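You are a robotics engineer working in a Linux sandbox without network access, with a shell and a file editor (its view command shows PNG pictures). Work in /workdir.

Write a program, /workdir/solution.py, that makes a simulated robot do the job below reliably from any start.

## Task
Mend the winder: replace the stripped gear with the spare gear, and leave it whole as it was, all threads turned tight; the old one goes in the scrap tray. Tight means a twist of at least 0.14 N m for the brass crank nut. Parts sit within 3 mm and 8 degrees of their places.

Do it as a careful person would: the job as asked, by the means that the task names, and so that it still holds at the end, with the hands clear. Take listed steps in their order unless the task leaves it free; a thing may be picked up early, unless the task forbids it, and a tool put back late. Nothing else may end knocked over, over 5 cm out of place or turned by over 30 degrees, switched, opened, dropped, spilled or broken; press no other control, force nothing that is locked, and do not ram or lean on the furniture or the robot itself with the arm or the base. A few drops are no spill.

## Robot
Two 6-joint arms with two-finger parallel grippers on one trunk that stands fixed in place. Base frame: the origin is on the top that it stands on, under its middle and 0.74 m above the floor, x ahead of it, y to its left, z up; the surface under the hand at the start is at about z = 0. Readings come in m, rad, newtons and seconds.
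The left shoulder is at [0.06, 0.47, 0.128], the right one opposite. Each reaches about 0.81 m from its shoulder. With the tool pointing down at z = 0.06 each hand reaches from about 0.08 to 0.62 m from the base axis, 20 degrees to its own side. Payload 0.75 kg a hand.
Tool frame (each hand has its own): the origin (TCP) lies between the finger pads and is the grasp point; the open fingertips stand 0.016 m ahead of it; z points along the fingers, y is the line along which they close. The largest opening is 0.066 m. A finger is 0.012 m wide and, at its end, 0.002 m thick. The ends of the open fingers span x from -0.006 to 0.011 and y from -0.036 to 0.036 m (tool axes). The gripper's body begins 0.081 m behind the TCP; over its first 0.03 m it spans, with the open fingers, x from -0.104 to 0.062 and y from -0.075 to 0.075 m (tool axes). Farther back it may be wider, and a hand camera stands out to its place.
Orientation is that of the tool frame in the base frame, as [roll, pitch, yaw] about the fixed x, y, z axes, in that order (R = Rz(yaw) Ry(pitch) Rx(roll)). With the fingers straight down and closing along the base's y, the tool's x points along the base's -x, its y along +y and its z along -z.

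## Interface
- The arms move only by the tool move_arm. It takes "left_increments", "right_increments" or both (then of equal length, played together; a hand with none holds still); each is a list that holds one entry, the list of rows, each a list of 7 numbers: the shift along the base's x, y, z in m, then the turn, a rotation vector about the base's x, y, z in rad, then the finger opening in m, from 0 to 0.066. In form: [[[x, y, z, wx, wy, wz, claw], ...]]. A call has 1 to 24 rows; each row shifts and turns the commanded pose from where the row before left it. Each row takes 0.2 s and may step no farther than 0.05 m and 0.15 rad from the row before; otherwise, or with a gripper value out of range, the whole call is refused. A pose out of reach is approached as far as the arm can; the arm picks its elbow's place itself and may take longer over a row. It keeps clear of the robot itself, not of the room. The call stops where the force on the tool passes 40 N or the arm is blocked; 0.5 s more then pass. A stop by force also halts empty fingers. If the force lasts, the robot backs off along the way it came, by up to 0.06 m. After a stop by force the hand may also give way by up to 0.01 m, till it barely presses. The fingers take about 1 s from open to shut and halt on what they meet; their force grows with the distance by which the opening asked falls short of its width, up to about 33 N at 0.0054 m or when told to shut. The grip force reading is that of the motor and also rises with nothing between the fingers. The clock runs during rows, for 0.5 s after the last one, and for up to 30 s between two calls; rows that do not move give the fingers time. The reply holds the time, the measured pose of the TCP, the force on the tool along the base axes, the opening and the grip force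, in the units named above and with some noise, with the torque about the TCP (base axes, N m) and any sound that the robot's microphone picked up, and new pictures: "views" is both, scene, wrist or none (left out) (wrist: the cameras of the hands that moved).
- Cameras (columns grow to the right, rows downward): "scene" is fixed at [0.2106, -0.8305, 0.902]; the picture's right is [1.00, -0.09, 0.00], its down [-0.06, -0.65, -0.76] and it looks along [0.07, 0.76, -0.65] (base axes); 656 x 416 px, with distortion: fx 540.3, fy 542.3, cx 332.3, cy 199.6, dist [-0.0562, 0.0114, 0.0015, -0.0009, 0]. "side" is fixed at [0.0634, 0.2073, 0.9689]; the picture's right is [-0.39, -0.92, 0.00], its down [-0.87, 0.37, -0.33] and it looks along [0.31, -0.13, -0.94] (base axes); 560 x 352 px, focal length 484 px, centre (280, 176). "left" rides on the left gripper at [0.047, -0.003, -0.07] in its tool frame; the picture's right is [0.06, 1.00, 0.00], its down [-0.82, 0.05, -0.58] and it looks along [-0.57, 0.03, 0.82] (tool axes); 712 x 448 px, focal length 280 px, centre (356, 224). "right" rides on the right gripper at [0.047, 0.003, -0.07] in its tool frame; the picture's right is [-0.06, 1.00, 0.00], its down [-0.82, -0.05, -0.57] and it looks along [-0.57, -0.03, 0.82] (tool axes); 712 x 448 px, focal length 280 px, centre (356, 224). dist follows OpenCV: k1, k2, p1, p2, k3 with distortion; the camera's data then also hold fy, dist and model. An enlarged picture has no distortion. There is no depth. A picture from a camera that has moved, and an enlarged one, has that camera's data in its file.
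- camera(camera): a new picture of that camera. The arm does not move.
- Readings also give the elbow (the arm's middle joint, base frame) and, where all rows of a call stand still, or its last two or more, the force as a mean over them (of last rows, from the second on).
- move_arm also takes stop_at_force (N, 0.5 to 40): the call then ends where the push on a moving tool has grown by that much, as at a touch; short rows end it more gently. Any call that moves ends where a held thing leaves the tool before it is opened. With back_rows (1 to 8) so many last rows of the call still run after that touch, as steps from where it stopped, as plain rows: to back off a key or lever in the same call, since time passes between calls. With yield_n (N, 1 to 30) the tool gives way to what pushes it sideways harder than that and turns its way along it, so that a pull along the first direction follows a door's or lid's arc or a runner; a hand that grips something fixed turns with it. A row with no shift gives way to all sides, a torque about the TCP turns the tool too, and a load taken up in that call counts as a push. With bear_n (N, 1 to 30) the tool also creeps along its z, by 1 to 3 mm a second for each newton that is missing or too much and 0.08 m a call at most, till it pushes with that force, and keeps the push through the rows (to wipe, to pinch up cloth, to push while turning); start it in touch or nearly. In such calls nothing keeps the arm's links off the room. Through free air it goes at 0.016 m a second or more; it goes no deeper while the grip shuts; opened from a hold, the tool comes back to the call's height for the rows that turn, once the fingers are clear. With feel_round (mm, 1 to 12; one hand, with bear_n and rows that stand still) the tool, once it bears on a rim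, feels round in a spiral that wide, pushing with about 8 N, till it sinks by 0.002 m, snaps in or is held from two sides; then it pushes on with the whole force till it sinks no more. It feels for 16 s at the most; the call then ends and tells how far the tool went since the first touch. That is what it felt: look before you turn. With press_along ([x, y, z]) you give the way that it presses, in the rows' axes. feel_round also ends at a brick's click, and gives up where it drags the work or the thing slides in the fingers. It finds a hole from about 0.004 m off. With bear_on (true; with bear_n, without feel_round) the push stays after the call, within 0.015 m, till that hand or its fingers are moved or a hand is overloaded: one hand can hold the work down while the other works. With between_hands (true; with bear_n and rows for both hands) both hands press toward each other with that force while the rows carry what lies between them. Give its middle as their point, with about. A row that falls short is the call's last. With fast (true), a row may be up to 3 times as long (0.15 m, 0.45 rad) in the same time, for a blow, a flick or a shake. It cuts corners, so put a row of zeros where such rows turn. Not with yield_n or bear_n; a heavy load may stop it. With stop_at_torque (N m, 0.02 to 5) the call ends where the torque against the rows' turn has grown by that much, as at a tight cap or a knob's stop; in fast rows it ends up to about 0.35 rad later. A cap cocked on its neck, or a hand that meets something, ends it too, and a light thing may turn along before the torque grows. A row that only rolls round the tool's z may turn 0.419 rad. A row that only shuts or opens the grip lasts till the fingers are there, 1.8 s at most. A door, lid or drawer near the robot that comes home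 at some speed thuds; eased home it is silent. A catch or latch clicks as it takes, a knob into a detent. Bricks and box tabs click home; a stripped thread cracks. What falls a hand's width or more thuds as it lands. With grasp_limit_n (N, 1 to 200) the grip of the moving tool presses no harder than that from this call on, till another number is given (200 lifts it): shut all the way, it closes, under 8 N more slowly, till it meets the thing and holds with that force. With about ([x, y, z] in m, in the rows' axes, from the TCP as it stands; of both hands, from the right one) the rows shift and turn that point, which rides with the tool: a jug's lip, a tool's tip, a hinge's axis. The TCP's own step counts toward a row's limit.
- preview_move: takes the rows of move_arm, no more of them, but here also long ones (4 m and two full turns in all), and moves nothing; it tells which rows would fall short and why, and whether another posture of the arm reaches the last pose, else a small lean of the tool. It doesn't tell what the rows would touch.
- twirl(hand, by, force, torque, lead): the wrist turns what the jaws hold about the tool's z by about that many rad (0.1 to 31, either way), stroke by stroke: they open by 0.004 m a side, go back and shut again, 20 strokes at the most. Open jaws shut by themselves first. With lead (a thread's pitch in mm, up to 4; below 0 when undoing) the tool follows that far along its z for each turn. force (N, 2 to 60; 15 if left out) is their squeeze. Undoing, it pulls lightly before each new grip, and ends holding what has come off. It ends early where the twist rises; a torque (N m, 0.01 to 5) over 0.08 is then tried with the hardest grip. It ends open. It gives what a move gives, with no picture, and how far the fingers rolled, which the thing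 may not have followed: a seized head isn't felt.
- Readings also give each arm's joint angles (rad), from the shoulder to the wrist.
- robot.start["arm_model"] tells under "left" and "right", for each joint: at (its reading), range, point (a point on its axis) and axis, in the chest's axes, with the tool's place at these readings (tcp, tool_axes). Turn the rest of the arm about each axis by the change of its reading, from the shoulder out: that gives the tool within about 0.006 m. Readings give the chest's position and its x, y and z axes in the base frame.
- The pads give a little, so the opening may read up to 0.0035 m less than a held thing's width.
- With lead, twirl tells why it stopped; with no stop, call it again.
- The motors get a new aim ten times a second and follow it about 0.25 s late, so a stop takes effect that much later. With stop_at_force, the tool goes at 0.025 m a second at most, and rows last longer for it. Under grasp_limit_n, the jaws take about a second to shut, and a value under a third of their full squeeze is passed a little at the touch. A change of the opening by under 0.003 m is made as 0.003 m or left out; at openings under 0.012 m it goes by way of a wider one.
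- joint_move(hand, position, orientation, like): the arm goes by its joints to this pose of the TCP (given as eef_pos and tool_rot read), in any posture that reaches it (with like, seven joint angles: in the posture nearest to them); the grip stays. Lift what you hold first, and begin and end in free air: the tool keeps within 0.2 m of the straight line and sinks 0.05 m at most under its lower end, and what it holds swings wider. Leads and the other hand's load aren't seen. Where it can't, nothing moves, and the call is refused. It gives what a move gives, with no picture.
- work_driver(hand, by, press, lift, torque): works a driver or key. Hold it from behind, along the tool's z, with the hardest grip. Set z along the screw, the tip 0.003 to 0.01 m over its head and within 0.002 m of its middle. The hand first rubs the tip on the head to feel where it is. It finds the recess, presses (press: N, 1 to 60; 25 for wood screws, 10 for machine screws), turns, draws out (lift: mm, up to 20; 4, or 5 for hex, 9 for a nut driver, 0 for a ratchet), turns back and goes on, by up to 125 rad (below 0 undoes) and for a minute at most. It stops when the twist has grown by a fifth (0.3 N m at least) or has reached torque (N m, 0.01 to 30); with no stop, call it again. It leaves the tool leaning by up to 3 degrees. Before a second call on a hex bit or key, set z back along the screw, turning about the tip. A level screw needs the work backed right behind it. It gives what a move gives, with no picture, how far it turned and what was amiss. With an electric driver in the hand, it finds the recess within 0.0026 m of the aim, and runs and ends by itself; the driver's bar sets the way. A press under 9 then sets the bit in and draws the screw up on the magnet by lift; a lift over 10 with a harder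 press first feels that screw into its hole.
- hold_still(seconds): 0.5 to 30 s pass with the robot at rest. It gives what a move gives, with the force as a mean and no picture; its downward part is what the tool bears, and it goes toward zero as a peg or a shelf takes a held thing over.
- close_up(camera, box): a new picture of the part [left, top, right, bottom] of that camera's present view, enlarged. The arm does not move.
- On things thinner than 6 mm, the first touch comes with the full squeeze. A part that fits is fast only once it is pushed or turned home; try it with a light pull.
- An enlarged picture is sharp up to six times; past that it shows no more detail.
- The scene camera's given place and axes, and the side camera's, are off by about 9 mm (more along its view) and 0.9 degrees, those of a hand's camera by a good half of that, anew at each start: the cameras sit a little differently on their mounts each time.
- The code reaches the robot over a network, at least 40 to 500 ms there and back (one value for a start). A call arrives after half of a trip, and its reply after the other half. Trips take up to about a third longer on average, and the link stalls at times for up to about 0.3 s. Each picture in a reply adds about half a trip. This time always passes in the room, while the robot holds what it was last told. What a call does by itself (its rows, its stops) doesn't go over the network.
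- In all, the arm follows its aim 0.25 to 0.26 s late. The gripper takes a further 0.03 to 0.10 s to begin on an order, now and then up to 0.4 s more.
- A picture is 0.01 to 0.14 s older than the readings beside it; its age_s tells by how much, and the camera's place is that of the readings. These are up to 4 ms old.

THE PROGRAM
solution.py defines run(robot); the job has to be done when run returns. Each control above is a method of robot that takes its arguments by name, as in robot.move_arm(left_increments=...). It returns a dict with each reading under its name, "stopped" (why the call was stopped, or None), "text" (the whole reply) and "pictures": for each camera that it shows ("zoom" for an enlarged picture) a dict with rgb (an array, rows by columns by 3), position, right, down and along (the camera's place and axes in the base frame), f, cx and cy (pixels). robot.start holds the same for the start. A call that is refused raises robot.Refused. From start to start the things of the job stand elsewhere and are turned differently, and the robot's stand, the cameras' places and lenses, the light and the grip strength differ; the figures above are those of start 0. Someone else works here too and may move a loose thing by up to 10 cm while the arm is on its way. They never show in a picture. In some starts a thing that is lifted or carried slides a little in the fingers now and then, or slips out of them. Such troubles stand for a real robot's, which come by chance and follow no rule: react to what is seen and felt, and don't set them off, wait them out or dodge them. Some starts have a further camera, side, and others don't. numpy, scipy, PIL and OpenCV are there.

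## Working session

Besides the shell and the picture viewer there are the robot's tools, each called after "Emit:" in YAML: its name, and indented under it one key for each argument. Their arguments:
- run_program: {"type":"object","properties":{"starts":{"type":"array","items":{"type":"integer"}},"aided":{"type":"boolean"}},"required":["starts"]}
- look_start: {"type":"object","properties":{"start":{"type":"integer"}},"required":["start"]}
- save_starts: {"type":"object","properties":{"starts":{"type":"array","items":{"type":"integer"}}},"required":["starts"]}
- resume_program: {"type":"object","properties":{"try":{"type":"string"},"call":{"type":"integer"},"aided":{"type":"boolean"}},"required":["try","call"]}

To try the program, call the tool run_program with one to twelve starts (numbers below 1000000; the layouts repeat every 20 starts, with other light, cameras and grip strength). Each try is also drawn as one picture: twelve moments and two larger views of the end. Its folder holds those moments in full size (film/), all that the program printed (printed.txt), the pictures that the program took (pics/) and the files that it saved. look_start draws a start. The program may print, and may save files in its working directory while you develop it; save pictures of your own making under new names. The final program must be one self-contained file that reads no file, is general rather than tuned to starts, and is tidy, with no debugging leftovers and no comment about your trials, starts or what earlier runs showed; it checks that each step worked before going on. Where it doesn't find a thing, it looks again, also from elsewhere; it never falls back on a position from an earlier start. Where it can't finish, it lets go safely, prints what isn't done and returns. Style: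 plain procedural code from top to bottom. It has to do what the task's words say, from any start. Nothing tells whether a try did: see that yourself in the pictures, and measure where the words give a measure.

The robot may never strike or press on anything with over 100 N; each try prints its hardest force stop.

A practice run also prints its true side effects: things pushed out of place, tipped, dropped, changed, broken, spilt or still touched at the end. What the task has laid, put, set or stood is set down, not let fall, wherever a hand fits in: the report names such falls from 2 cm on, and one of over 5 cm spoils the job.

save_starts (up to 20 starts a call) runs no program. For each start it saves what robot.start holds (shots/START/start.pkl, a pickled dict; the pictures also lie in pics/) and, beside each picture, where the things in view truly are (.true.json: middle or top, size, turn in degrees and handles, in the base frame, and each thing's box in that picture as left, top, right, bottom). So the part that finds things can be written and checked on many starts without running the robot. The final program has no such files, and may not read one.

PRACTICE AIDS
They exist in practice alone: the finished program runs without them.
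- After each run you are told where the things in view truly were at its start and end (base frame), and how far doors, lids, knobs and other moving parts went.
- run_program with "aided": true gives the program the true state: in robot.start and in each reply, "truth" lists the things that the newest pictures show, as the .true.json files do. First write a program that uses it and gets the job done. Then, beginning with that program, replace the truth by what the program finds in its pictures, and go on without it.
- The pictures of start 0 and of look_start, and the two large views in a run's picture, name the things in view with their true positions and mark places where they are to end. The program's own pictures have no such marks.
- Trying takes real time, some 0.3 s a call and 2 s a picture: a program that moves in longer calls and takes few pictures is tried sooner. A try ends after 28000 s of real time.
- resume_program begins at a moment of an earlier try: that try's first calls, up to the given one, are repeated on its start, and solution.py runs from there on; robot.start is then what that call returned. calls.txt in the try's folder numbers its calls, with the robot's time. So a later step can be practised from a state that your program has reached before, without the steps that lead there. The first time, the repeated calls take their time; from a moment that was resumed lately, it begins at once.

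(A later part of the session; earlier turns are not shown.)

View /workdir/tmp/m1.png

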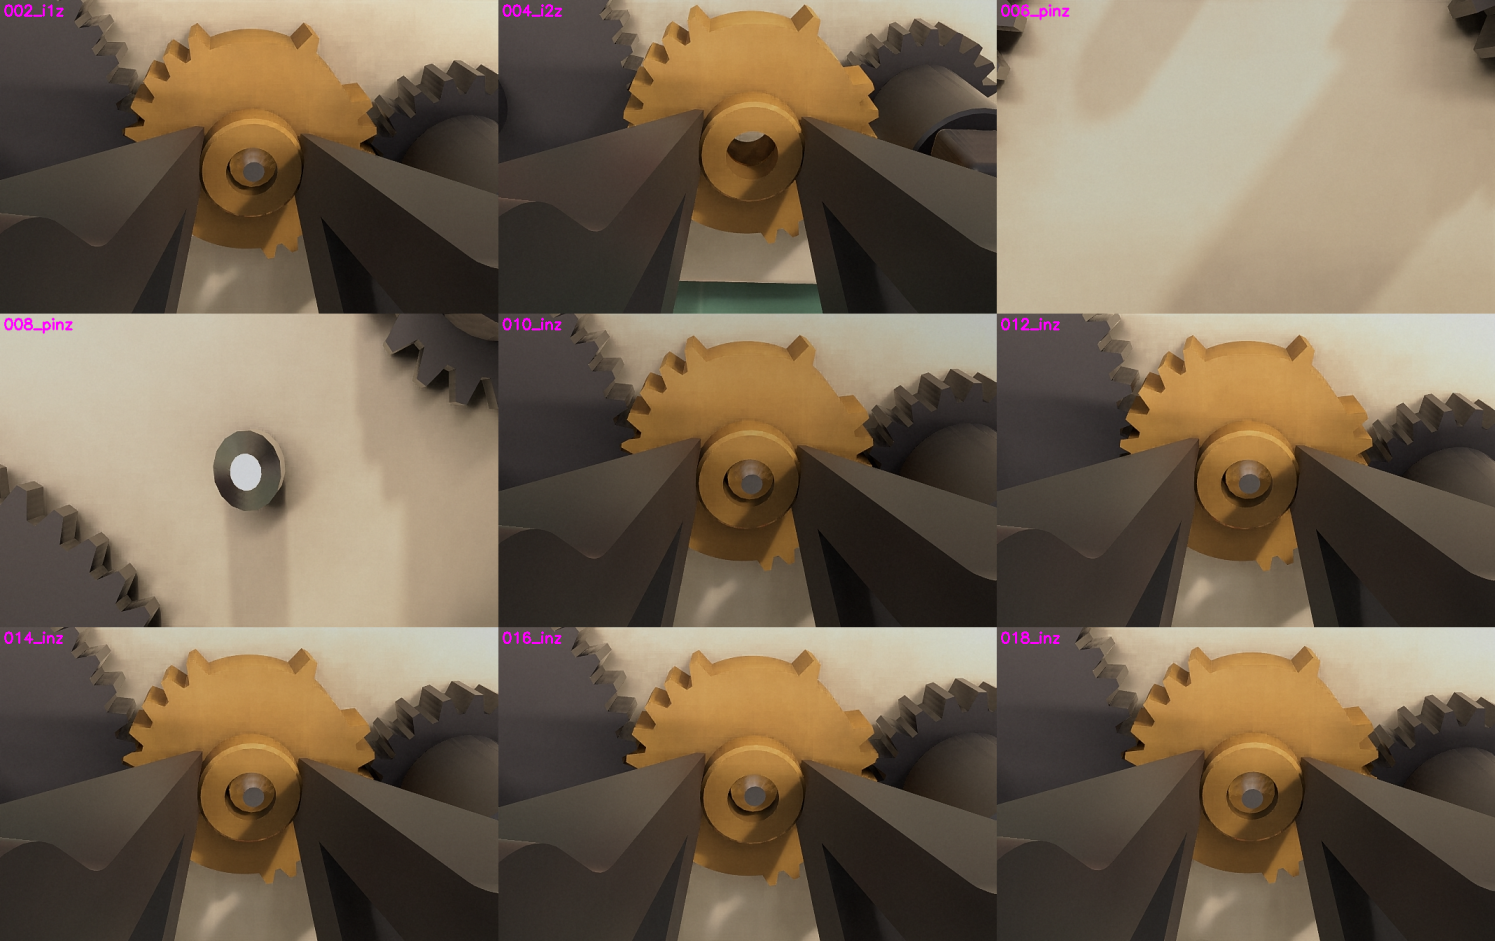

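```bash
cd /workdir; ls -la . dev runs; wc -l dev/*.py
```

```text
.:
total 40
drwxr-xr-x  8 agent agent 4096 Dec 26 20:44 .
drwxr-xr-x 22 root  root  4096 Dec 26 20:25 ..
drwxr-xr-x  3 agent agent 4096 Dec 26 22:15 dev
drwxr-xr-x  2 agent agent 4096 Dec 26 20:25 pics
drwxr-xr-x 21 agent agent 4096 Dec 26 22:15 runs
drwxr-xr-x 22 agent agent 4096 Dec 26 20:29 shots
-rw-r--r--  1 agent agent 1945 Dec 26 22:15 solution.py
drwxr-xr-x  3 agent agent 4096 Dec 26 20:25 start0
drwxr-xr-x  2 agent agent 4096 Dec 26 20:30 tmp

dev:
total 152
drwxr-xr-x 3 agent agent  4096 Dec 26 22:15 .
drwxr-xr-x 8 agent agent  4096 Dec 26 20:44 ..
-rw-r--r-- 1 agent agent   278 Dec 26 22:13 W18.pkl
drwxr-xr-x 2 agent agent  4096 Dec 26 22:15 __pycache__
-rw-r--r-- 1 agent agent   948 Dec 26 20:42 an1.py
-rw-r--r-- 1 agent agent  1151 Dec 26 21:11 an10.py
-rw-r--r-- 1 agent agent   678 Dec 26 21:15 an11.py
-rw-r--r-- 1 agent agent  1831 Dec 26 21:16 an12.py
-rw-r--r-- 1 agent agent   713 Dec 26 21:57 an13.py
-rw-r--r-- 1 agent agent   754 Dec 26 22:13 an14.py
-rw-r--r-- 1 agent agent  2108 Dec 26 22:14 an15.py
-rw-r--r-- 1 agent agent   932 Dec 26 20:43 an2.py
-rw-r--r-- 1 agent agent  1536 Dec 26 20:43 an3.py
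-rw-r--r-- 1 agent agent  2895 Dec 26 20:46 an4.py
-rw-r--r-- 1 agent agent   631 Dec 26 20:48 an5.py
-rw-r--r-- 1 agent agent   897 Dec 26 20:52 an6.py
-rw-r--r-- 1 agent agent  2320 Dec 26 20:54 an7.py
-rw-r--r-- 1 agent agent   840 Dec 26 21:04 an8.py
-rw-r--r-- 1 agent agent   875 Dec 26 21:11 an9.py
-rw-r--r-- 1 agent agent   789 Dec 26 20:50 dbg.py
-rw-r--r-- 1 agent agent  4304 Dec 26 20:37 grid.py
-rw-r--r-- 1 agent agent  1158 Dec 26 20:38 kin.py
-rw-r--r-- 1 agent agent 13244 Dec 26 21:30 p1_geom.py
-rw-r--r-- 1 agent agent 11284 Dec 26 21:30 p2_arm.py
-rw-r--r-- 1 agent agent  7594 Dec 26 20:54 p3_model.py
-rw-r--r-- 1 agent agent   861 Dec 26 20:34 rec.py
-rw-r--r-- 1 agent agent   546 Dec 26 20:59 shapes0.py
-rw-r--r-- 1 agent agent  4205 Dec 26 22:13 util.py
-rw-r--r-- 1 agent agent   352 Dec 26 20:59 vw.py
-rw-r--r-- 1 agent agent   518 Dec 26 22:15 xp.py

runs:
total 84
drwxr-xr-x 21 agent agent 4096 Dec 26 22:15 .
drwxr-xr-x  8 agent agent 4096 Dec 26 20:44 ..
drwxr-xr-x  3 agent agent 4096 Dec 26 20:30 002_start7
drwxr-xr-x  4 agent agent 4096 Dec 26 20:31 003_start7
drwxr-xr-x  4 agent agent 4096 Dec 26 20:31 004_start7
drwxr-xr-x  4 agent agent 4096 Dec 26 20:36 005_start0
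drwxr-xr-x  4 agent agent 4096 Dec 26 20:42 006_start0
drwxr-xr-x  4 agent agent 4096 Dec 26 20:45 007_start2
drwxr-xr-x  5 agent agent 4096 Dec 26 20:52 008_start14
drwxr-xr-x  5 agent agent 4096 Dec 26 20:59 009_start14
drwxr-xr-x  5 agent agent 4096 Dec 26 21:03 010_start14
drwxr-xr-x  4 agent agent 4096 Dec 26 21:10 011_start14
drwxr-xr-x  4 agent agent 4096 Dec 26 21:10 011_start7
drwxr-xr-x  4 agent agent 4096 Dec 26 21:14 012_start14
drwxr-xr-x  4 agent agent 4096 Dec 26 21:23 013_start14
drwxr-xr-x  4 agent agent 4096 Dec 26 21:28 014_start14
drwxr-xr-x  5 agent agent 4096 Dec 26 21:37 015_start14
drwxr-xr-x  5 agent agent 4096 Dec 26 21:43 016_start14
drwxr-xr-x  5 agent agent 4096 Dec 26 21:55 017_start14
drwxr-xr-x  5 agent agent 4096 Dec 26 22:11 018_start14
drwxr-xr-x  5 agent agent 4096 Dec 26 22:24 019_start14
   20 dev/an1.py
   21 dev/an10.py
   16 dev/an11.py
   34 dev/an12.py
   13 dev/an13.py
   10 dev/an14.py
   23 dev/an15.py
   18 dev/an2.py
   28 dev/an3.py
   47 dev/an4.py
   13 dev/an5.py
   15 dev/an6.py
   26 dev/an7.py
   16 dev/an8.py
   18 dev/an9.py
   17 dev/dbg.py
   91 dev/grid.py
   25 dev/kin.py
  317 dev/p1_geom.py
  243 dev/p2_arm.py
  138 dev/p3_model.py
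   23 dev/rec.py
    6 dev/shapes0.py
   78 dev/util.py
    4 dev/vw.py
   13 dev/xp.py
 1273 total
```

```bash
cd /workdir/dev; cat p1_geom.py
```

```text
import itertools
from types import SimpleNamespace as Record

import cv2
import numpy as np
from scipy.ndimage import map_coordinates
from scipy.spatial.transform import Rotation


class Failed(Exception):
    """A step that could not be completed."""


# ---------------------------------------------------------------- geometry

UP = np.array([0.0, 0.0, 1.0])


def turn(rotvec):
    return Rotation.from_rotvec(rotvec).as_matrix()


def pose(rot, pos):
    T = np.eye(4)
    T[:3, :3], T[:3, 3] = rot, pos
    return T


def upright(x=0.0, y=0.0, z=0.0, yaw=0.0):
    return pose(turn(UP * yaw), [x, y, z])


def inv(T):
    return pose(T[:3, :3].T, -T[:3, :3].T @ T[:3, 3])


def apply(T, points):
    return np.asarray(points) @ T[:3, :3].T + T[:3, 3]


def gap(A, B):
    """The shift and the turn that take pose B to pose A."""
    return np.r_[A[:3, 3] - B[:3, 3], Rotation.from_matrix(A[:3, :3] @ B[:3, :3].T).as_rotvec()]


def moved(T, step):
    return pose(turn(step[3:]) @ T[:3, :3], T[:3, 3] + step[:3])


def raised(T, dz):
    return pose(T[:3, :3], T[:3, 3] + UP * dz)


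def yaw_of(T):
    return np.arctan2(T[1, 0], T[0, 0])


def tilt_of(T):
    return np.arccos(min(1.0, abs(T[2, 2])))


def wrap(angle, period=2 * np.pi):
    return (angle + period / 2) % period - period / 2


def norm(v):
    return float(np.linalg.norm(v))


def unit(v):
    return v / np.maximum(np.linalg.norm(v, axis=-1, keepdims=True), 1e-12)


def fingers_down(point, heading, lean=0.0):
    """A hand pose with the fingers down and the hand's camera looking toward the heading."""
    return pose(Rotation.from_euler('xyz', [np.pi, lean, np.pi + heading]).as_matrix(), point)


def heading_of(hand_pose):
    return np.arctan2(-hand_pose[0, 1], hand_pose[1, 1])


# ---------------------------------------------------------------- pictures

def given_pose(picture):
    u, _, vt = np.linalg.svd(np.column_stack([picture[k] for k in ('right', 'down', 'along')]))
    return pose(u @ vt, picture['position'])


def make_view(picture, T, opening=None, grip=None):
    """A picture without distortion, with its camera's pose and, for a hand camera, the fingers' pose in it."""
    rgb, f = np.asarray(picture['rgb']), picture['f']
    centre = np.array([picture['cx'], picture['cy']]) - 0.5
    if picture.get('dist') is not None:
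        lens = np.array([[f, 0, centre[0]], [0, picture.get('fy', f), centre[1]], [0, 0, 1]])
        ideal = np.array([[f, 0, centre[0]], [0, f, centre[1]], [0, 0, 1]])
        rgb = cv2.undistort(rgb, lens, np.asarray(picture['dist'], float), None, ideal)
    return Record(rgb=rgb, soft=cv2.GaussianBlur(rgb.astype(np.float32), (0, 0), 0.8), f=f, centre=centre,
                  T=T, opening=opening, grip=grip, exact=False)


def project(view, points):
    c = apply(inv(view.T), points)
    return view.centre + view.f * c[..., :2] / np.maximum(c[..., 2:], 1e-3)


def rays(view, pixels):
    """Directions, in the camera's frame, of the rays through these pixels."""
    pixels = np.atleast_2d(pixels)
    return np.column_stack([(pixels - view.centre) / view.f, np.ones(len(pixels))])


def on_level(view, pixels, z):
    d = rays(view, pixels) @ view.T[:3, :3].T
    return view.T[:3, 3] + d * ((z - view.T[2, 3]) / np.minimum(d[:, 2], -1e-3))[:, None]


def sample(image, pixels):
    flat = pixels.reshape(-1, 2)
    values = [map_coordinates(image[..., c], [flat[:, 1], flat[:, 0]], order=1, mode='nearest') for c in range(3)]
    return np.stack(values, -1).reshape(pixels.shape[:-1] + (3,))


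def inside(view, pixels, margin=0):
    h, w = view.rgb.shape[:2]
    return np.all((pixels >= margin) & (pixels <= np.array([w, h]) - 1 - margin), axis=-1)


# ---------------------------------------------------------------- the camera's true pose, from the mat's grid

GRID = 0.05


def is_mat(colours):
    r, g, b = colours[..., 0], colours[..., 1], colours[..., 2]
    return (g > 1.08 * r + 2) & (g > 1.05 * b) & (g > 45)


def grid_marks(view):
    """Rays to points on the mat's thin lines, and the lines' directions in the picture."""
    mat = is_mat(cv2.GaussianBlur(view.soft, (0, 0), 1.3)).astype(np.uint8)
    mat = cv2.erode(mat, np.ones((9, 9), np.uint8), borderValue=0) > 0
    if mat.sum() < 2000:
        return np.zeros((0, 3)), np.zeros((0, 3))
    grey = cv2.GaussianBlur(np.log(view.soft @ np.float32([0.45, 0.35, 0.2]) + 10), (0, 0), 1.15)
    gy, gx = np.gradient(grey)
    gxy, gxx = np.gradient(gx)
    gyy = np.gradient(gy, axis=0)
    angle = 0.5 * np.arctan2(-2 * cv2.GaussianBlur(gxy, (0, 0), 2), cv2.GaussianBlur(gyy - gxx, (0, 0), 2))
    nx, ny = np.cos(angle), np.sin(angle)
    bend = -(gxx * nx * nx + 2 * gxy * nx * ny + gyy * ny * ny)
    off = (gx * nx + gy * ny) / np.maximum(bend, 1e-9)
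    keep = mat & (bend > max(4.5 * np.median(np.abs(bend[mat])), 0.0015))
    keep &= (np.abs(off * nx) < 0.55) & (np.abs(off * ny) < 0.55)
    _, label, stats, _ = cv2.connectedComponentsWithStats(keep.astype(np.uint8))
    keep &= (stats[:, cv2.CC_STAT_AREA] >= 8)[label]
    y, x = np.nonzero(keep)
    nx, ny, off = nx[keep], ny[keep], off[keep]
    return rays(view, np.column_stack([x + off * nx, y + off * ny])), np.column_stack([-ny, nx, 0 * nx])


def marks_on_mat(T, marks, along):
    """Where the marks lie on the mat, the axis (0 or 1) on which each one's line is fixed, and which are usable."""
    d, t = marks @ T[:3, :3].T, along @ T[:3, :3].T
    fall = np.minimum(d[:, 2], -0.25)
    points = T[:3, 3] - d * (T[2, 3] / fall)[:, None]
    t = np.abs(unit(t - d * (t[:, 2] / fall)[:, None]))
    return points, (t[:, 0] > t[:, 1]).astype(int), (d[:, 2] < -0.25) & (t[:, :2].min(1) < 0.3)


def grid_search(guess, marks, along, phase):
    """A rough camera pose: the turn from the lines' directions, height and place from their spacing."""
    rot, planes, rows = guess[:3, :3], unit(np.cross(marks, along)), np.arange(len(marks))
    for scale in (0.12, 0.08, 0.05, 0.04, 0.03, 0.03):
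        normals = planes @ rot.T
        axis = np.argmin(np.abs(normals[:, :2]), 1)
        miss, J = normals[rows, axis], np.cross(normals, np.eye(3)[axis])
        weight = 1 / (1 + (miss / scale) ** 2) ** 2
        rot = turn(-np.linalg.solve(J.T @ (J * weight[:, None]) + np.eye(3), J.T @ (weight * miss))) @ rot
    few = slice(None, None, max(1, len(marks) // 500))
    heights = guess[2, 3] + np.arange(-0.03, 0.031, 0.002)
    best, found = -1, guess
    for a in np.radians([-2, -1, 0, 1, 2]):
        for b in np.radians([-2, -1, 0, 1, 2]):
            trial = turn([a, b, 0]) @ rot
            points, axis, ok = marks_on_mat(pose(trial, UP), marks[few], along[few])
            ok &= np.hypot(points[:, 0], points[:, 1]) < 1.6
            waves = np.array([np.exp(2j * np.pi / GRID * np.outer(heights, points[ok & (axis == k), k])).sum(1)
                              for k in (0, 1)])
            i = np.argmax(np.abs(waves).sum(0))
            if np.abs(waves[:, i]).sum() > best:
                best = np.abs(waves[:, i]).sum()
                xy = phase - np.angle(waves[:, i]) * GRID / (2 * np.pi)
                found = pose(trial, [*(guess[:2, 3] + wrap(xy - guess[:2, 3], GRID)), heights[i]])
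    return found


def grid_fit(view, T, marks, along, phase):
    """The camera pose that lays the marks on the grid, the weight of that fit and the share of marks that fit."""
    rows = np.arange(len(marks))
    for scale in (4, 3, 2, 1.5, 1, 0.7, 0.7, 0.5):
        points, axis, ok = marks_on_mat(T, marks, along)
        points[rows, axis] -= wrap(points[rows, axis] - phase[axis], GRID)
        line, d = np.eye(3)[1 - axis], marks @ T[:3, :3].T
        normals = np.cross(points - T[:3, 3], line)
        pixels = view.f / np.linalg.norm((normals @ T[:3, :3])[:, :2], axis=1)
        miss = pixels * np.sum(normals * d, 1)
        J = pixels[:, None] * np.column_stack([np.cross(d, line), np.cross(d, normals)])
        weight = ok / (1 + (miss / scale) ** 2) ** 2
        info = J.T @ (J * weight[:, None]) + np.diag([1e4] * 3 + [1e3] * 3)
        T = moved(T, -np.linalg.solve(info, J.T @ (weight * miss)))
    return T, info, np.mean(ok & (np.abs(miss) < 1))


def grid_pose(view, phase):
    """The camera's true pose near view.T and its covariance, or None where too little of the grid shows."""
    marks, along = grid_marks(view)
    if len(marks) < 150:
        return None
    T, info, share = grid_fit(view, view.T, marks, along, phase)
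    if share < 0.7:
        other = grid_fit(view, grid_search(view.T, marks, along, phase), marks, along, phase)
        if other[2] > share + 0.05:
            T, info, share = other
    return (T, 2.0 * np.linalg.inv(info)) if share > 0.5 else None


# ---------------------------------------------------------------- the fingers in a hand camera's picture
# The grip frame has the tool's axes and lies on the last joint's axis, level with the very ends of the fingers.

FINGER = np.array([[0.0138, 0.0160, -0.03], [0.0083, 0.0015, 0], [0.0083, -0.0001, 0],
                   [-0.0017, -0.0001, 0], [-0.0124, 0.0029, -0.03]])


def finger_outline(opening, side):
    return (FINGER + [0, opening / 2, 0]) * [1, side, 1]


def behind_fingers(view, pixels, margin=2.5):
    hidden = np.zeros(pixels.shape[:-1], bool)
    if view.grip is not None:
        for side in (-1, 1):
            outline = project(view, apply(view.T @ view.grip, finger_outline(view.opening, side)))
            within = np.ones_like(hidden)
            for a, b in zip(outline[:-1], outline[1:]):
                within &= (pixels - a) @ unit(np.array([b[1] - a[1], a[0] - b[0]])) * side > -margin
            hidden |= within
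    return hidden


def peak(response, reach):
    """The offset and height of the highest point in each row, for rows sampled every half pixel."""
    rows = np.arange(len(response))
    i = np.clip(np.argmax(response, 1), 1, response.shape[1] - 2)
    a, b, c = response[rows, i - 1], response[rows, i], response[rows, i + 1]
    offset = (i + np.clip(0.5 * (a - c) / np.minimum(a - 2 * b + c, -1e-6), -1, 1)) / 2 - reach
    return offset, np.where((b >= a) & (b >= c), b, 0)


def slopes(view, pixels, normals, reach):
    """The change of colour along each normal, every half pixel from -reach to reach."""
    steps = np.arange(-2 * reach - 1, 2 * reach + 2) / 2
    profile = sample(view.soft, pixels[:, None] + steps[:, None] * normals[:, None])
    return profile[:, 2:] - profile[:, :-2]


def edge_normals(view, points, tangents):
    pixels = project(view, points)
    along = unit(project(view, points + 1e-4 * tangents) - pixels)
    return pixels, np.column_stack([-along[:, 1], along[:, 0]])


def edge_rows(view, points, normals, centre):
    """How far each point moves along its normal in the picture, for a shift and a turn about the centre."""
    c = apply(inv(view.T), points)
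    push = np.column_stack([normals, -np.sum(normals * c[:, :2], 1) / c[:, 2]]) * (view.f / c[:, 2:])
    push = push @ view.T[:3, :3].T
    return np.column_stack([push, np.cross(points - centre, push)])


def fit_grip(views, nominal):
    """The grip frame in the camera's frame, from the fingers' dark outline, and the share of it that fits."""
    def outline(view):
        points, tangents = [], []
        for side in (-1, 1):
            corners = finger_outline(view.opening, side)
            for a, b, count in zip(corners[:-1], corners[1:], (30, 1, 14, 30)):
                points.append(a + np.outer(np.linspace(0, 1, count + 2)[1:-1], b - a))
                tangents.append(np.tile(unit(b - a) * side, (count, 1)))
        return np.vstack(points), np.vstack(tangents)

    def contrast(grip):
        total = 0
        for view, (points, tangents) in zip(views, outlines):
            pixels, normals = edge_normals(view, apply(grip, points), tangents @ grip[:3, :3].T)
            light = sample(view.soft, np.stack([pixels + 4 * normals, pixels - 4 * normals])).max(-1)
            total += np.clip(light[0] - light[1], -60, 60).sum()
        return total

    views = [Record(**{**vars(view), 'T': np.eye(4)}) for view in views]
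    outlines = [outline(view) for view in views]
    across, deep = np.arange(-0.016, 0.0161, 0.002), np.arange(-0.024, 0.0241, 0.006)
    grip = max((pose(nominal[:3, :3], nominal[:3, 3] + [x, y, z]) for x in across for y in across for z in deep),
               key=contrast)
    firm = np.diag(1 / np.array([0.01] * 3 + [0.01] * 3) ** 2)
    for reach in (10, 10, 6, 4, 3, 3, 2):
        info, pull, fits = firm.copy(), firm @ gap(nominal, grip), []
        for view, (points, tangents) in zip(views, outlines):
            points = apply(grip, points)
            pixels, normals = edge_normals(view, points, tangents @ grip[:3, :3].T)
            offset, strength = peak(slopes(view, pixels, normals, reach).mean(-1), reach)
            weight = (strength > 5) * inside(view, pixels, 2) / (1 + (4 * offset / reach) ** 2) ** 2
            J = edge_rows(view, points, normals, grip[:3, 3])
            info, pull = info + J.T @ (J * weight[:, None]), pull + J.T @ (weight * offset)
            fits.append((strength > 5) & (np.abs(offset) < 0.8))
        grip = moved(grip, np.linalg.solve(info, pull))
    return grip, np.mean(np.concatenate(fits))
```

```bash
cd /workdir/dev; cat p2_arm.py
```

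```text
from p1_geom import *
#---8<---

# ---------------------------------------------------------------- the arms
# The motors' readings are some millimetres and degrees off. Every hand picture that shows the grid refines a
# linear model of that error. Each joint sags under the arm's weight and stops short of its command by its
# friction; the commands make up for both, and end in the middle of the friction's band, where nothing creeps.

JOINTS = [0, 1, 3, 4, 5, 6]
TIP = upright(0.0, 0.0, 0.016)
WIDE = 0.066
FRICTION = np.array([2.3, 15, 6, 2.3, 4, 3]) * 1e-3
SCATTER = np.array([0.6] * 3 + [2.0] * 3) * 1e-3
SAG = np.array([0, 0.052, 0.02, 0, 0, 0])
ERROR_SIZE = np.array([0.025] * 6 + [0.002] * 3 + [0.01] * 3 + [0.008] * 3 + [0.008] * 3 + [0.04] * 4)
ERROR_DRIFT = np.array([0] * 6 + [1e-4] * 3 + [4e-4] * 3 + [0] * 10)


def tool_reading(reply, name):
    return pose(Rotation.from_euler('xyz', reply[name + '_tool_rot']).as_matrix(), reply[name + '_eef_pos'])


def make_arm(robot, name, mat):
    start = robot.start
    model, chest = start['arm_model'][name], pose(np.transpose(start['chest axes']), start['chest position'])
    tool = pose(chest[:3, :3] @ np.transpose(model['tool_axes']), apply(chest, model['tcp']))
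    arm = Record(robot=robot, name=name, mat=mat, zero=np.array(model['at'])[JOINTS], zero_tool=tool,
                 limits=np.array(model['range'])[JOINTS], points=apply(chest, model['point'])[JOINTS],
                 axes=unit(np.array(model['axis'])[JOINTS] @ chest[:3, :3].T),
                 claw=WIDE, error=np.zeros(len(ERROR_SIZE)), doubt=np.diag(ERROR_SIZE ** 2), held=None,
                 mount=inv(tool_reading(start, name)) @ given_pose(start['pictures'][name]))
    arm.grip = inv(arm.mount) @ TIP
    take_readings(arm, start)
    arm.command = chain(arm, at_rest(arm, arm.q))[0]
    return arm


def chain(arm, q):
    """The tool's pose as read at these joint angles, and each joint's place and axis."""
    T, points, axes = np.eye(4), [], []
    for point, axis, rot in zip(arm.points, arm.axes, turn(arm.axes * (q - arm.zero)[:, None])):
        points.append(apply(T, point))
        axes.append(T[:3, :3] @ axis)
        T = T @ pose(rot, point - rot @ point)
    return T @ arm.zero_tool, np.array(points), np.array(axes)


def jacobian(points, axes, at):
    return np.vstack([np.cross(axes, at - points).T, axes.T])


def at_rest(arm, q):
    """The joint command under which the arm would rest at q if it had no friction."""
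    _, points, axes = chain(arm, q)
    return q - SAG * np.sum(np.cross(points[4] - points, -UP) * axes, 1)


def error_terms(T, points, axes):
    """How the grip's pose answers to joint offsets, the hand's and the stand's seat, and the links' sag."""
    J, rot, none = jacobian(points, axes, T[:3, 3]), T[:3, :3], np.zeros((3, 3))
    lever = np.sum(np.cross((points[4] + T[:3, 3]) / 2 - points, -UP) * axes, 1)
    return np.hstack([J, np.block([[rot, none], [none, rot]]), np.eye(6)[:, :3],
                      jacobian(np.zeros((3, 3)), np.eye(3), T[:3, 3]), (J * lever)[:, 1:5]])


def true_grip(arm, q):
    T, points, axes = chain(arm, q)
    T = T @ TIP
    return moved(T, error_terms(T, points, axes) @ arm.error), points, axes


def solve_joints(arm, goal, q, forward=true_grip):
    """Joint angles near q that bring the grip (or, with forward=chain, the tool as read) to the goal."""
    for _ in range(60):
        T, points, axes = forward(arm, q)
        miss, J = gap(goal, T), jacobian(points, axes, T[:3, 3])
        if np.abs(miss).max() < 2e-5:
            break
        step = np.linalg.solve(J.T @ J + 1e-5 * np.eye(6), J.T @ miss)
        q = q + step * min(1.0, 0.3 / np.abs(step).max())
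    return q


def take_readings(arm, reply):
    arm.q = solve_joints(arm, tool_reading(reply, arm.name), np.array(reply[arm.name + '_joint angles'])[JOINTS], chain)
    arm.opening = reply[arm.name + '_grip_width']


def grip_pose(arm):
    return true_grip(arm, arm.q)[0]


def learn_error(arm, camera, covariance):
    T, points, axes = chain(arm, arm.q)
    T, seen = T @ TIP, camera @ arm.grip
    lever = np.eye(6)
    lever[:3, 3:] = np.cross(np.eye(3), seen[:3, 3] - camera[:3, 3]).T
    noise = lever @ covariance @ lever.T + np.diag([1.5e-4] * 3 + [8e-4] * 3) ** 2
    terms, doubt = error_terms(T, points, axes), arm.doubt + np.diag(ERROR_DRIFT ** 2)
    spread, news = terms @ doubt @ terms.T + noise, gap(seen, T) - terms @ arm.error
    if news @ np.linalg.solve(spread, news) > 400:
        arm.doubt = doubt + np.diag(10 * ERROR_DRIFT) ** 2
        return False
    gain = doubt @ terms.T @ np.linalg.inv(spread)
    arm.error, arm.doubt = arm.error + gain @ news, doubt - gain @ terms @ doubt
    return True


def hand_view(arm, reply):
    """The hand camera's picture in a reply, with the camera's true pose."""
    picture = reply['pictures'][arm.name]
    view = make_view(picture, grip_pose(arm) @ inv(arm.grip), arm.opening, arm.grip)
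    found = grid_pose(view, arm.mat.phase)
    if found is not None and learn_error(arm, *found):
        sharp = np.diag(found[1])[:3].max() < 3e-4 ** 2
        view.T, view.exact = found[0] if sharp else grip_pose(arm) @ inv(arm.grip), True
    view.given = given_pose(picture)
    return view


def look(arm):
    return hand_view(arm, send(arm, [arm.command], views='wrist'))


def enlarge(arm, view, point, size):
    """An enlarged picture of what lies within size of the point, the hand not having moved since the view."""
    h, w = view.rgb.shape[:2]
    half = np.array([w / h, 1.0]) * np.clip(view.f * size / apply(inv(view.T), point)[2], h / 12, h / 2.2)
    middle = np.clip(project(view, point), half, np.array([w, h]) - half)
    box = [int(round(v)) for v in np.r_[middle - half, middle + half]]
    picture = arm.robot.close_up(camera=arm.name, box=box)['pictures']['zoom']
    return make_view(picture, view.T @ inv(view.given) @ given_pose(picture), view.opening, view.grip)


def send(arm, commands, claws=None, **options):
    """Play these commanded tool poses, one a row."""
    claws = [arm.claw] * len(commands) if claws is None else claws
    rows, previous = [], arm.command
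    for command, claw in zip(commands, claws):
        step = gap(command, previous)
        rolling = norm(step[:3]) < 1e-6 and norm(np.cross(step[3:], command[:3, 2])) < 1e-6
        parts = int(max(norm(step[:3]) / 0.048, norm(step[3:]) / (0.41 if rolling else 0.145))) + 1
        for left in range(parts, 0, -1):
            row = (step / parts if rolling else gap(command, arm.command) / left)
            row = np.r_[row[:3].round(4), row[3:].round(3)]
            rows.append([*map(float, row), float(np.clip(claw, 0, WIDE))])
            arm.command = moved(arm.command, row)
        previous = command
    arm.claw = claws[-1]
    for first in range(0, len(rows), 24):
        reply = arm.robot.move_arm(**{arm.name + '_increments': [rows[first:first + 24]]}, **options)
        take_readings(arm, reply)
        if reply['stopped']:
            resume_from_readings(arm, reply)
            break
    return reply


def resume_from_readings(arm, reply):
    """After a call that moved the command by itself, take the command to be where the tool is."""
    take_readings(arm, reply)
    arm.command = tool_reading(reply, arm.name)


def plan_line(arm, goal, step):
    """Joint angles along the straight line to the goal, turning the way that the last joint allows."""
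    here = grip_pose(arm)
    shoulder = arm.points[1]
    bearing = [np.arctan2(T[1, 3] - shoulder[1], T[0, 3] - shoulder[0]) for T in (here, goal)]
    twist = [wrap(heading_of(T) - b) for T, b in zip((here, goal), bearing)]
    spin = wrap(bearing[1] - bearing[0]) + twist[1] - twist[0]
    rest = gap(goal, pose(turn(UP * spin) @ here[:3, :3], here[:3, 3]))
    count = int(max(norm(rest[:3]) / step, (abs(spin) + norm(rest[3:])) / min(0.13, 12 * step))) + 1
    path = [arm.q]
    for s in np.arange(1, count + 1) / count:
        rot = turn(UP * spin * (s - 1)) @ turn(rest[3:] * s) @ turn(UP * spin) @ here[:3, :3]
        path.append(solve_joints(arm, pose(rot, here[:3, 3] + s * rest[:3]), path[-1]))


def follow(arm, path, learn=True, relax=True, dwell=1, least=0.001, **options):
    """Take the joints along the path, and from where they end learn how far the command has drifted."""
    mark, way, orders = path[0], np.zeros(6), []
    for i, q in enumerate(path[1:]):
        ahead = path[min(i + 3, len(path) - 1)] - mark
        going = np.abs(ahead) > least
        way = np.where(going, np.sign(ahead), way)
        if i == 0:
            orders.append(at_rest(arm, mark) + way * FRICTION)
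        mark = np.where(going, q, mark)
        orders.append(at_rest(arm, mark) + way * FRICTION)
    orders += orders[-1:] * dwell + [at_rest(arm, mark)] * relax
    reply = send(arm, [chain(arm, order)[0] for order in orders], **options)
    if learn and not reply['stopped']:
        miss, went = arm.q - mark, (arm.q - path[0]) * way
        band = np.where(way == 0, FRICTION, 0)
        drift = np.where((way == 0) | (went > 0.002), 0.5, 0.8) * (miss - np.clip(miss, -band, band))
        arm.command = chain(arm, orders[-1] + drift)[0]
    return reply


def move(arm, goal, step=0.025, **options):
    """Take the grip straight to the goal, by at most step a row."""
    return follow(arm, plan_line(arm, goal, step), **options)


def settle(arm, goal, across=0.0006, height=0.001, angle=0.015, tries=8):
    """Bring the grip this near to the goal, stirring as few joints as will do."""
    allowed = np.array([across, across, height] + [angle] * 3)
    for _ in range(tries):
        T, points, axes = true_grip(arm, arm.q)
        miss, J = gap(goal, T) / allowed, jacobian(points, axes, T[:3, 3])
        if max(norm(miss[:2]), abs(miss[2]), norm(miss[3:])) < 1:
            return True
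        scatter, best = np.linalg.solve(J, np.diag(SCATTER)), None
        for used in map(np.array, itertools.product((False, True), repeat=6)):
            A = J * used / allowed[:, None]
            change = np.linalg.solve(A.T @ A + np.eye(6), A.T @ miss)
            left = np.abs(miss - A @ change)
            cost = np.sum((A @ scatter) ** 2) + np.sum(left ** 2) + 60 * np.sum(np.maximum(left - 0.55, 0))
            if used.any() and (best is None or cost < best[0]):
                best = cost, change
        follow(arm, np.array([arm.q, arm.q + best[1]]), least=1e-5)
    return False


def set_fingers(arm, opening, **options):
    reply = send(arm, [arm.command] * 2, [opening] * 2, **options)
    return reply


def calibrate_hands(arms):
    """Find each hand's fingers in its camera, and tie the mat's grid to the base frame."""
    waves = np.zeros(2, complex)
    for arm in arms:
        picture = arm.robot.start['pictures'][arm.name]
        arm.grip, share = fit_grip([make_view(picture, np.eye(4), arm.opening)], arm.grip)
        view = make_view(picture, grip_pose(arm) @ inv(arm.grip))
        found = grid_pose(view, np.zeros(2))
        if found is not None:
            waves += np.exp(2j * np.pi / GRID * gap(grip_pose(arm), found[0] @ arm.grip)[:2])
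    arms[0].mat.phase = np.angle(waves) * GRID / (2 * np.pi)
    return [hand_view(arm, arm.robot.start) for arm in arms]
```

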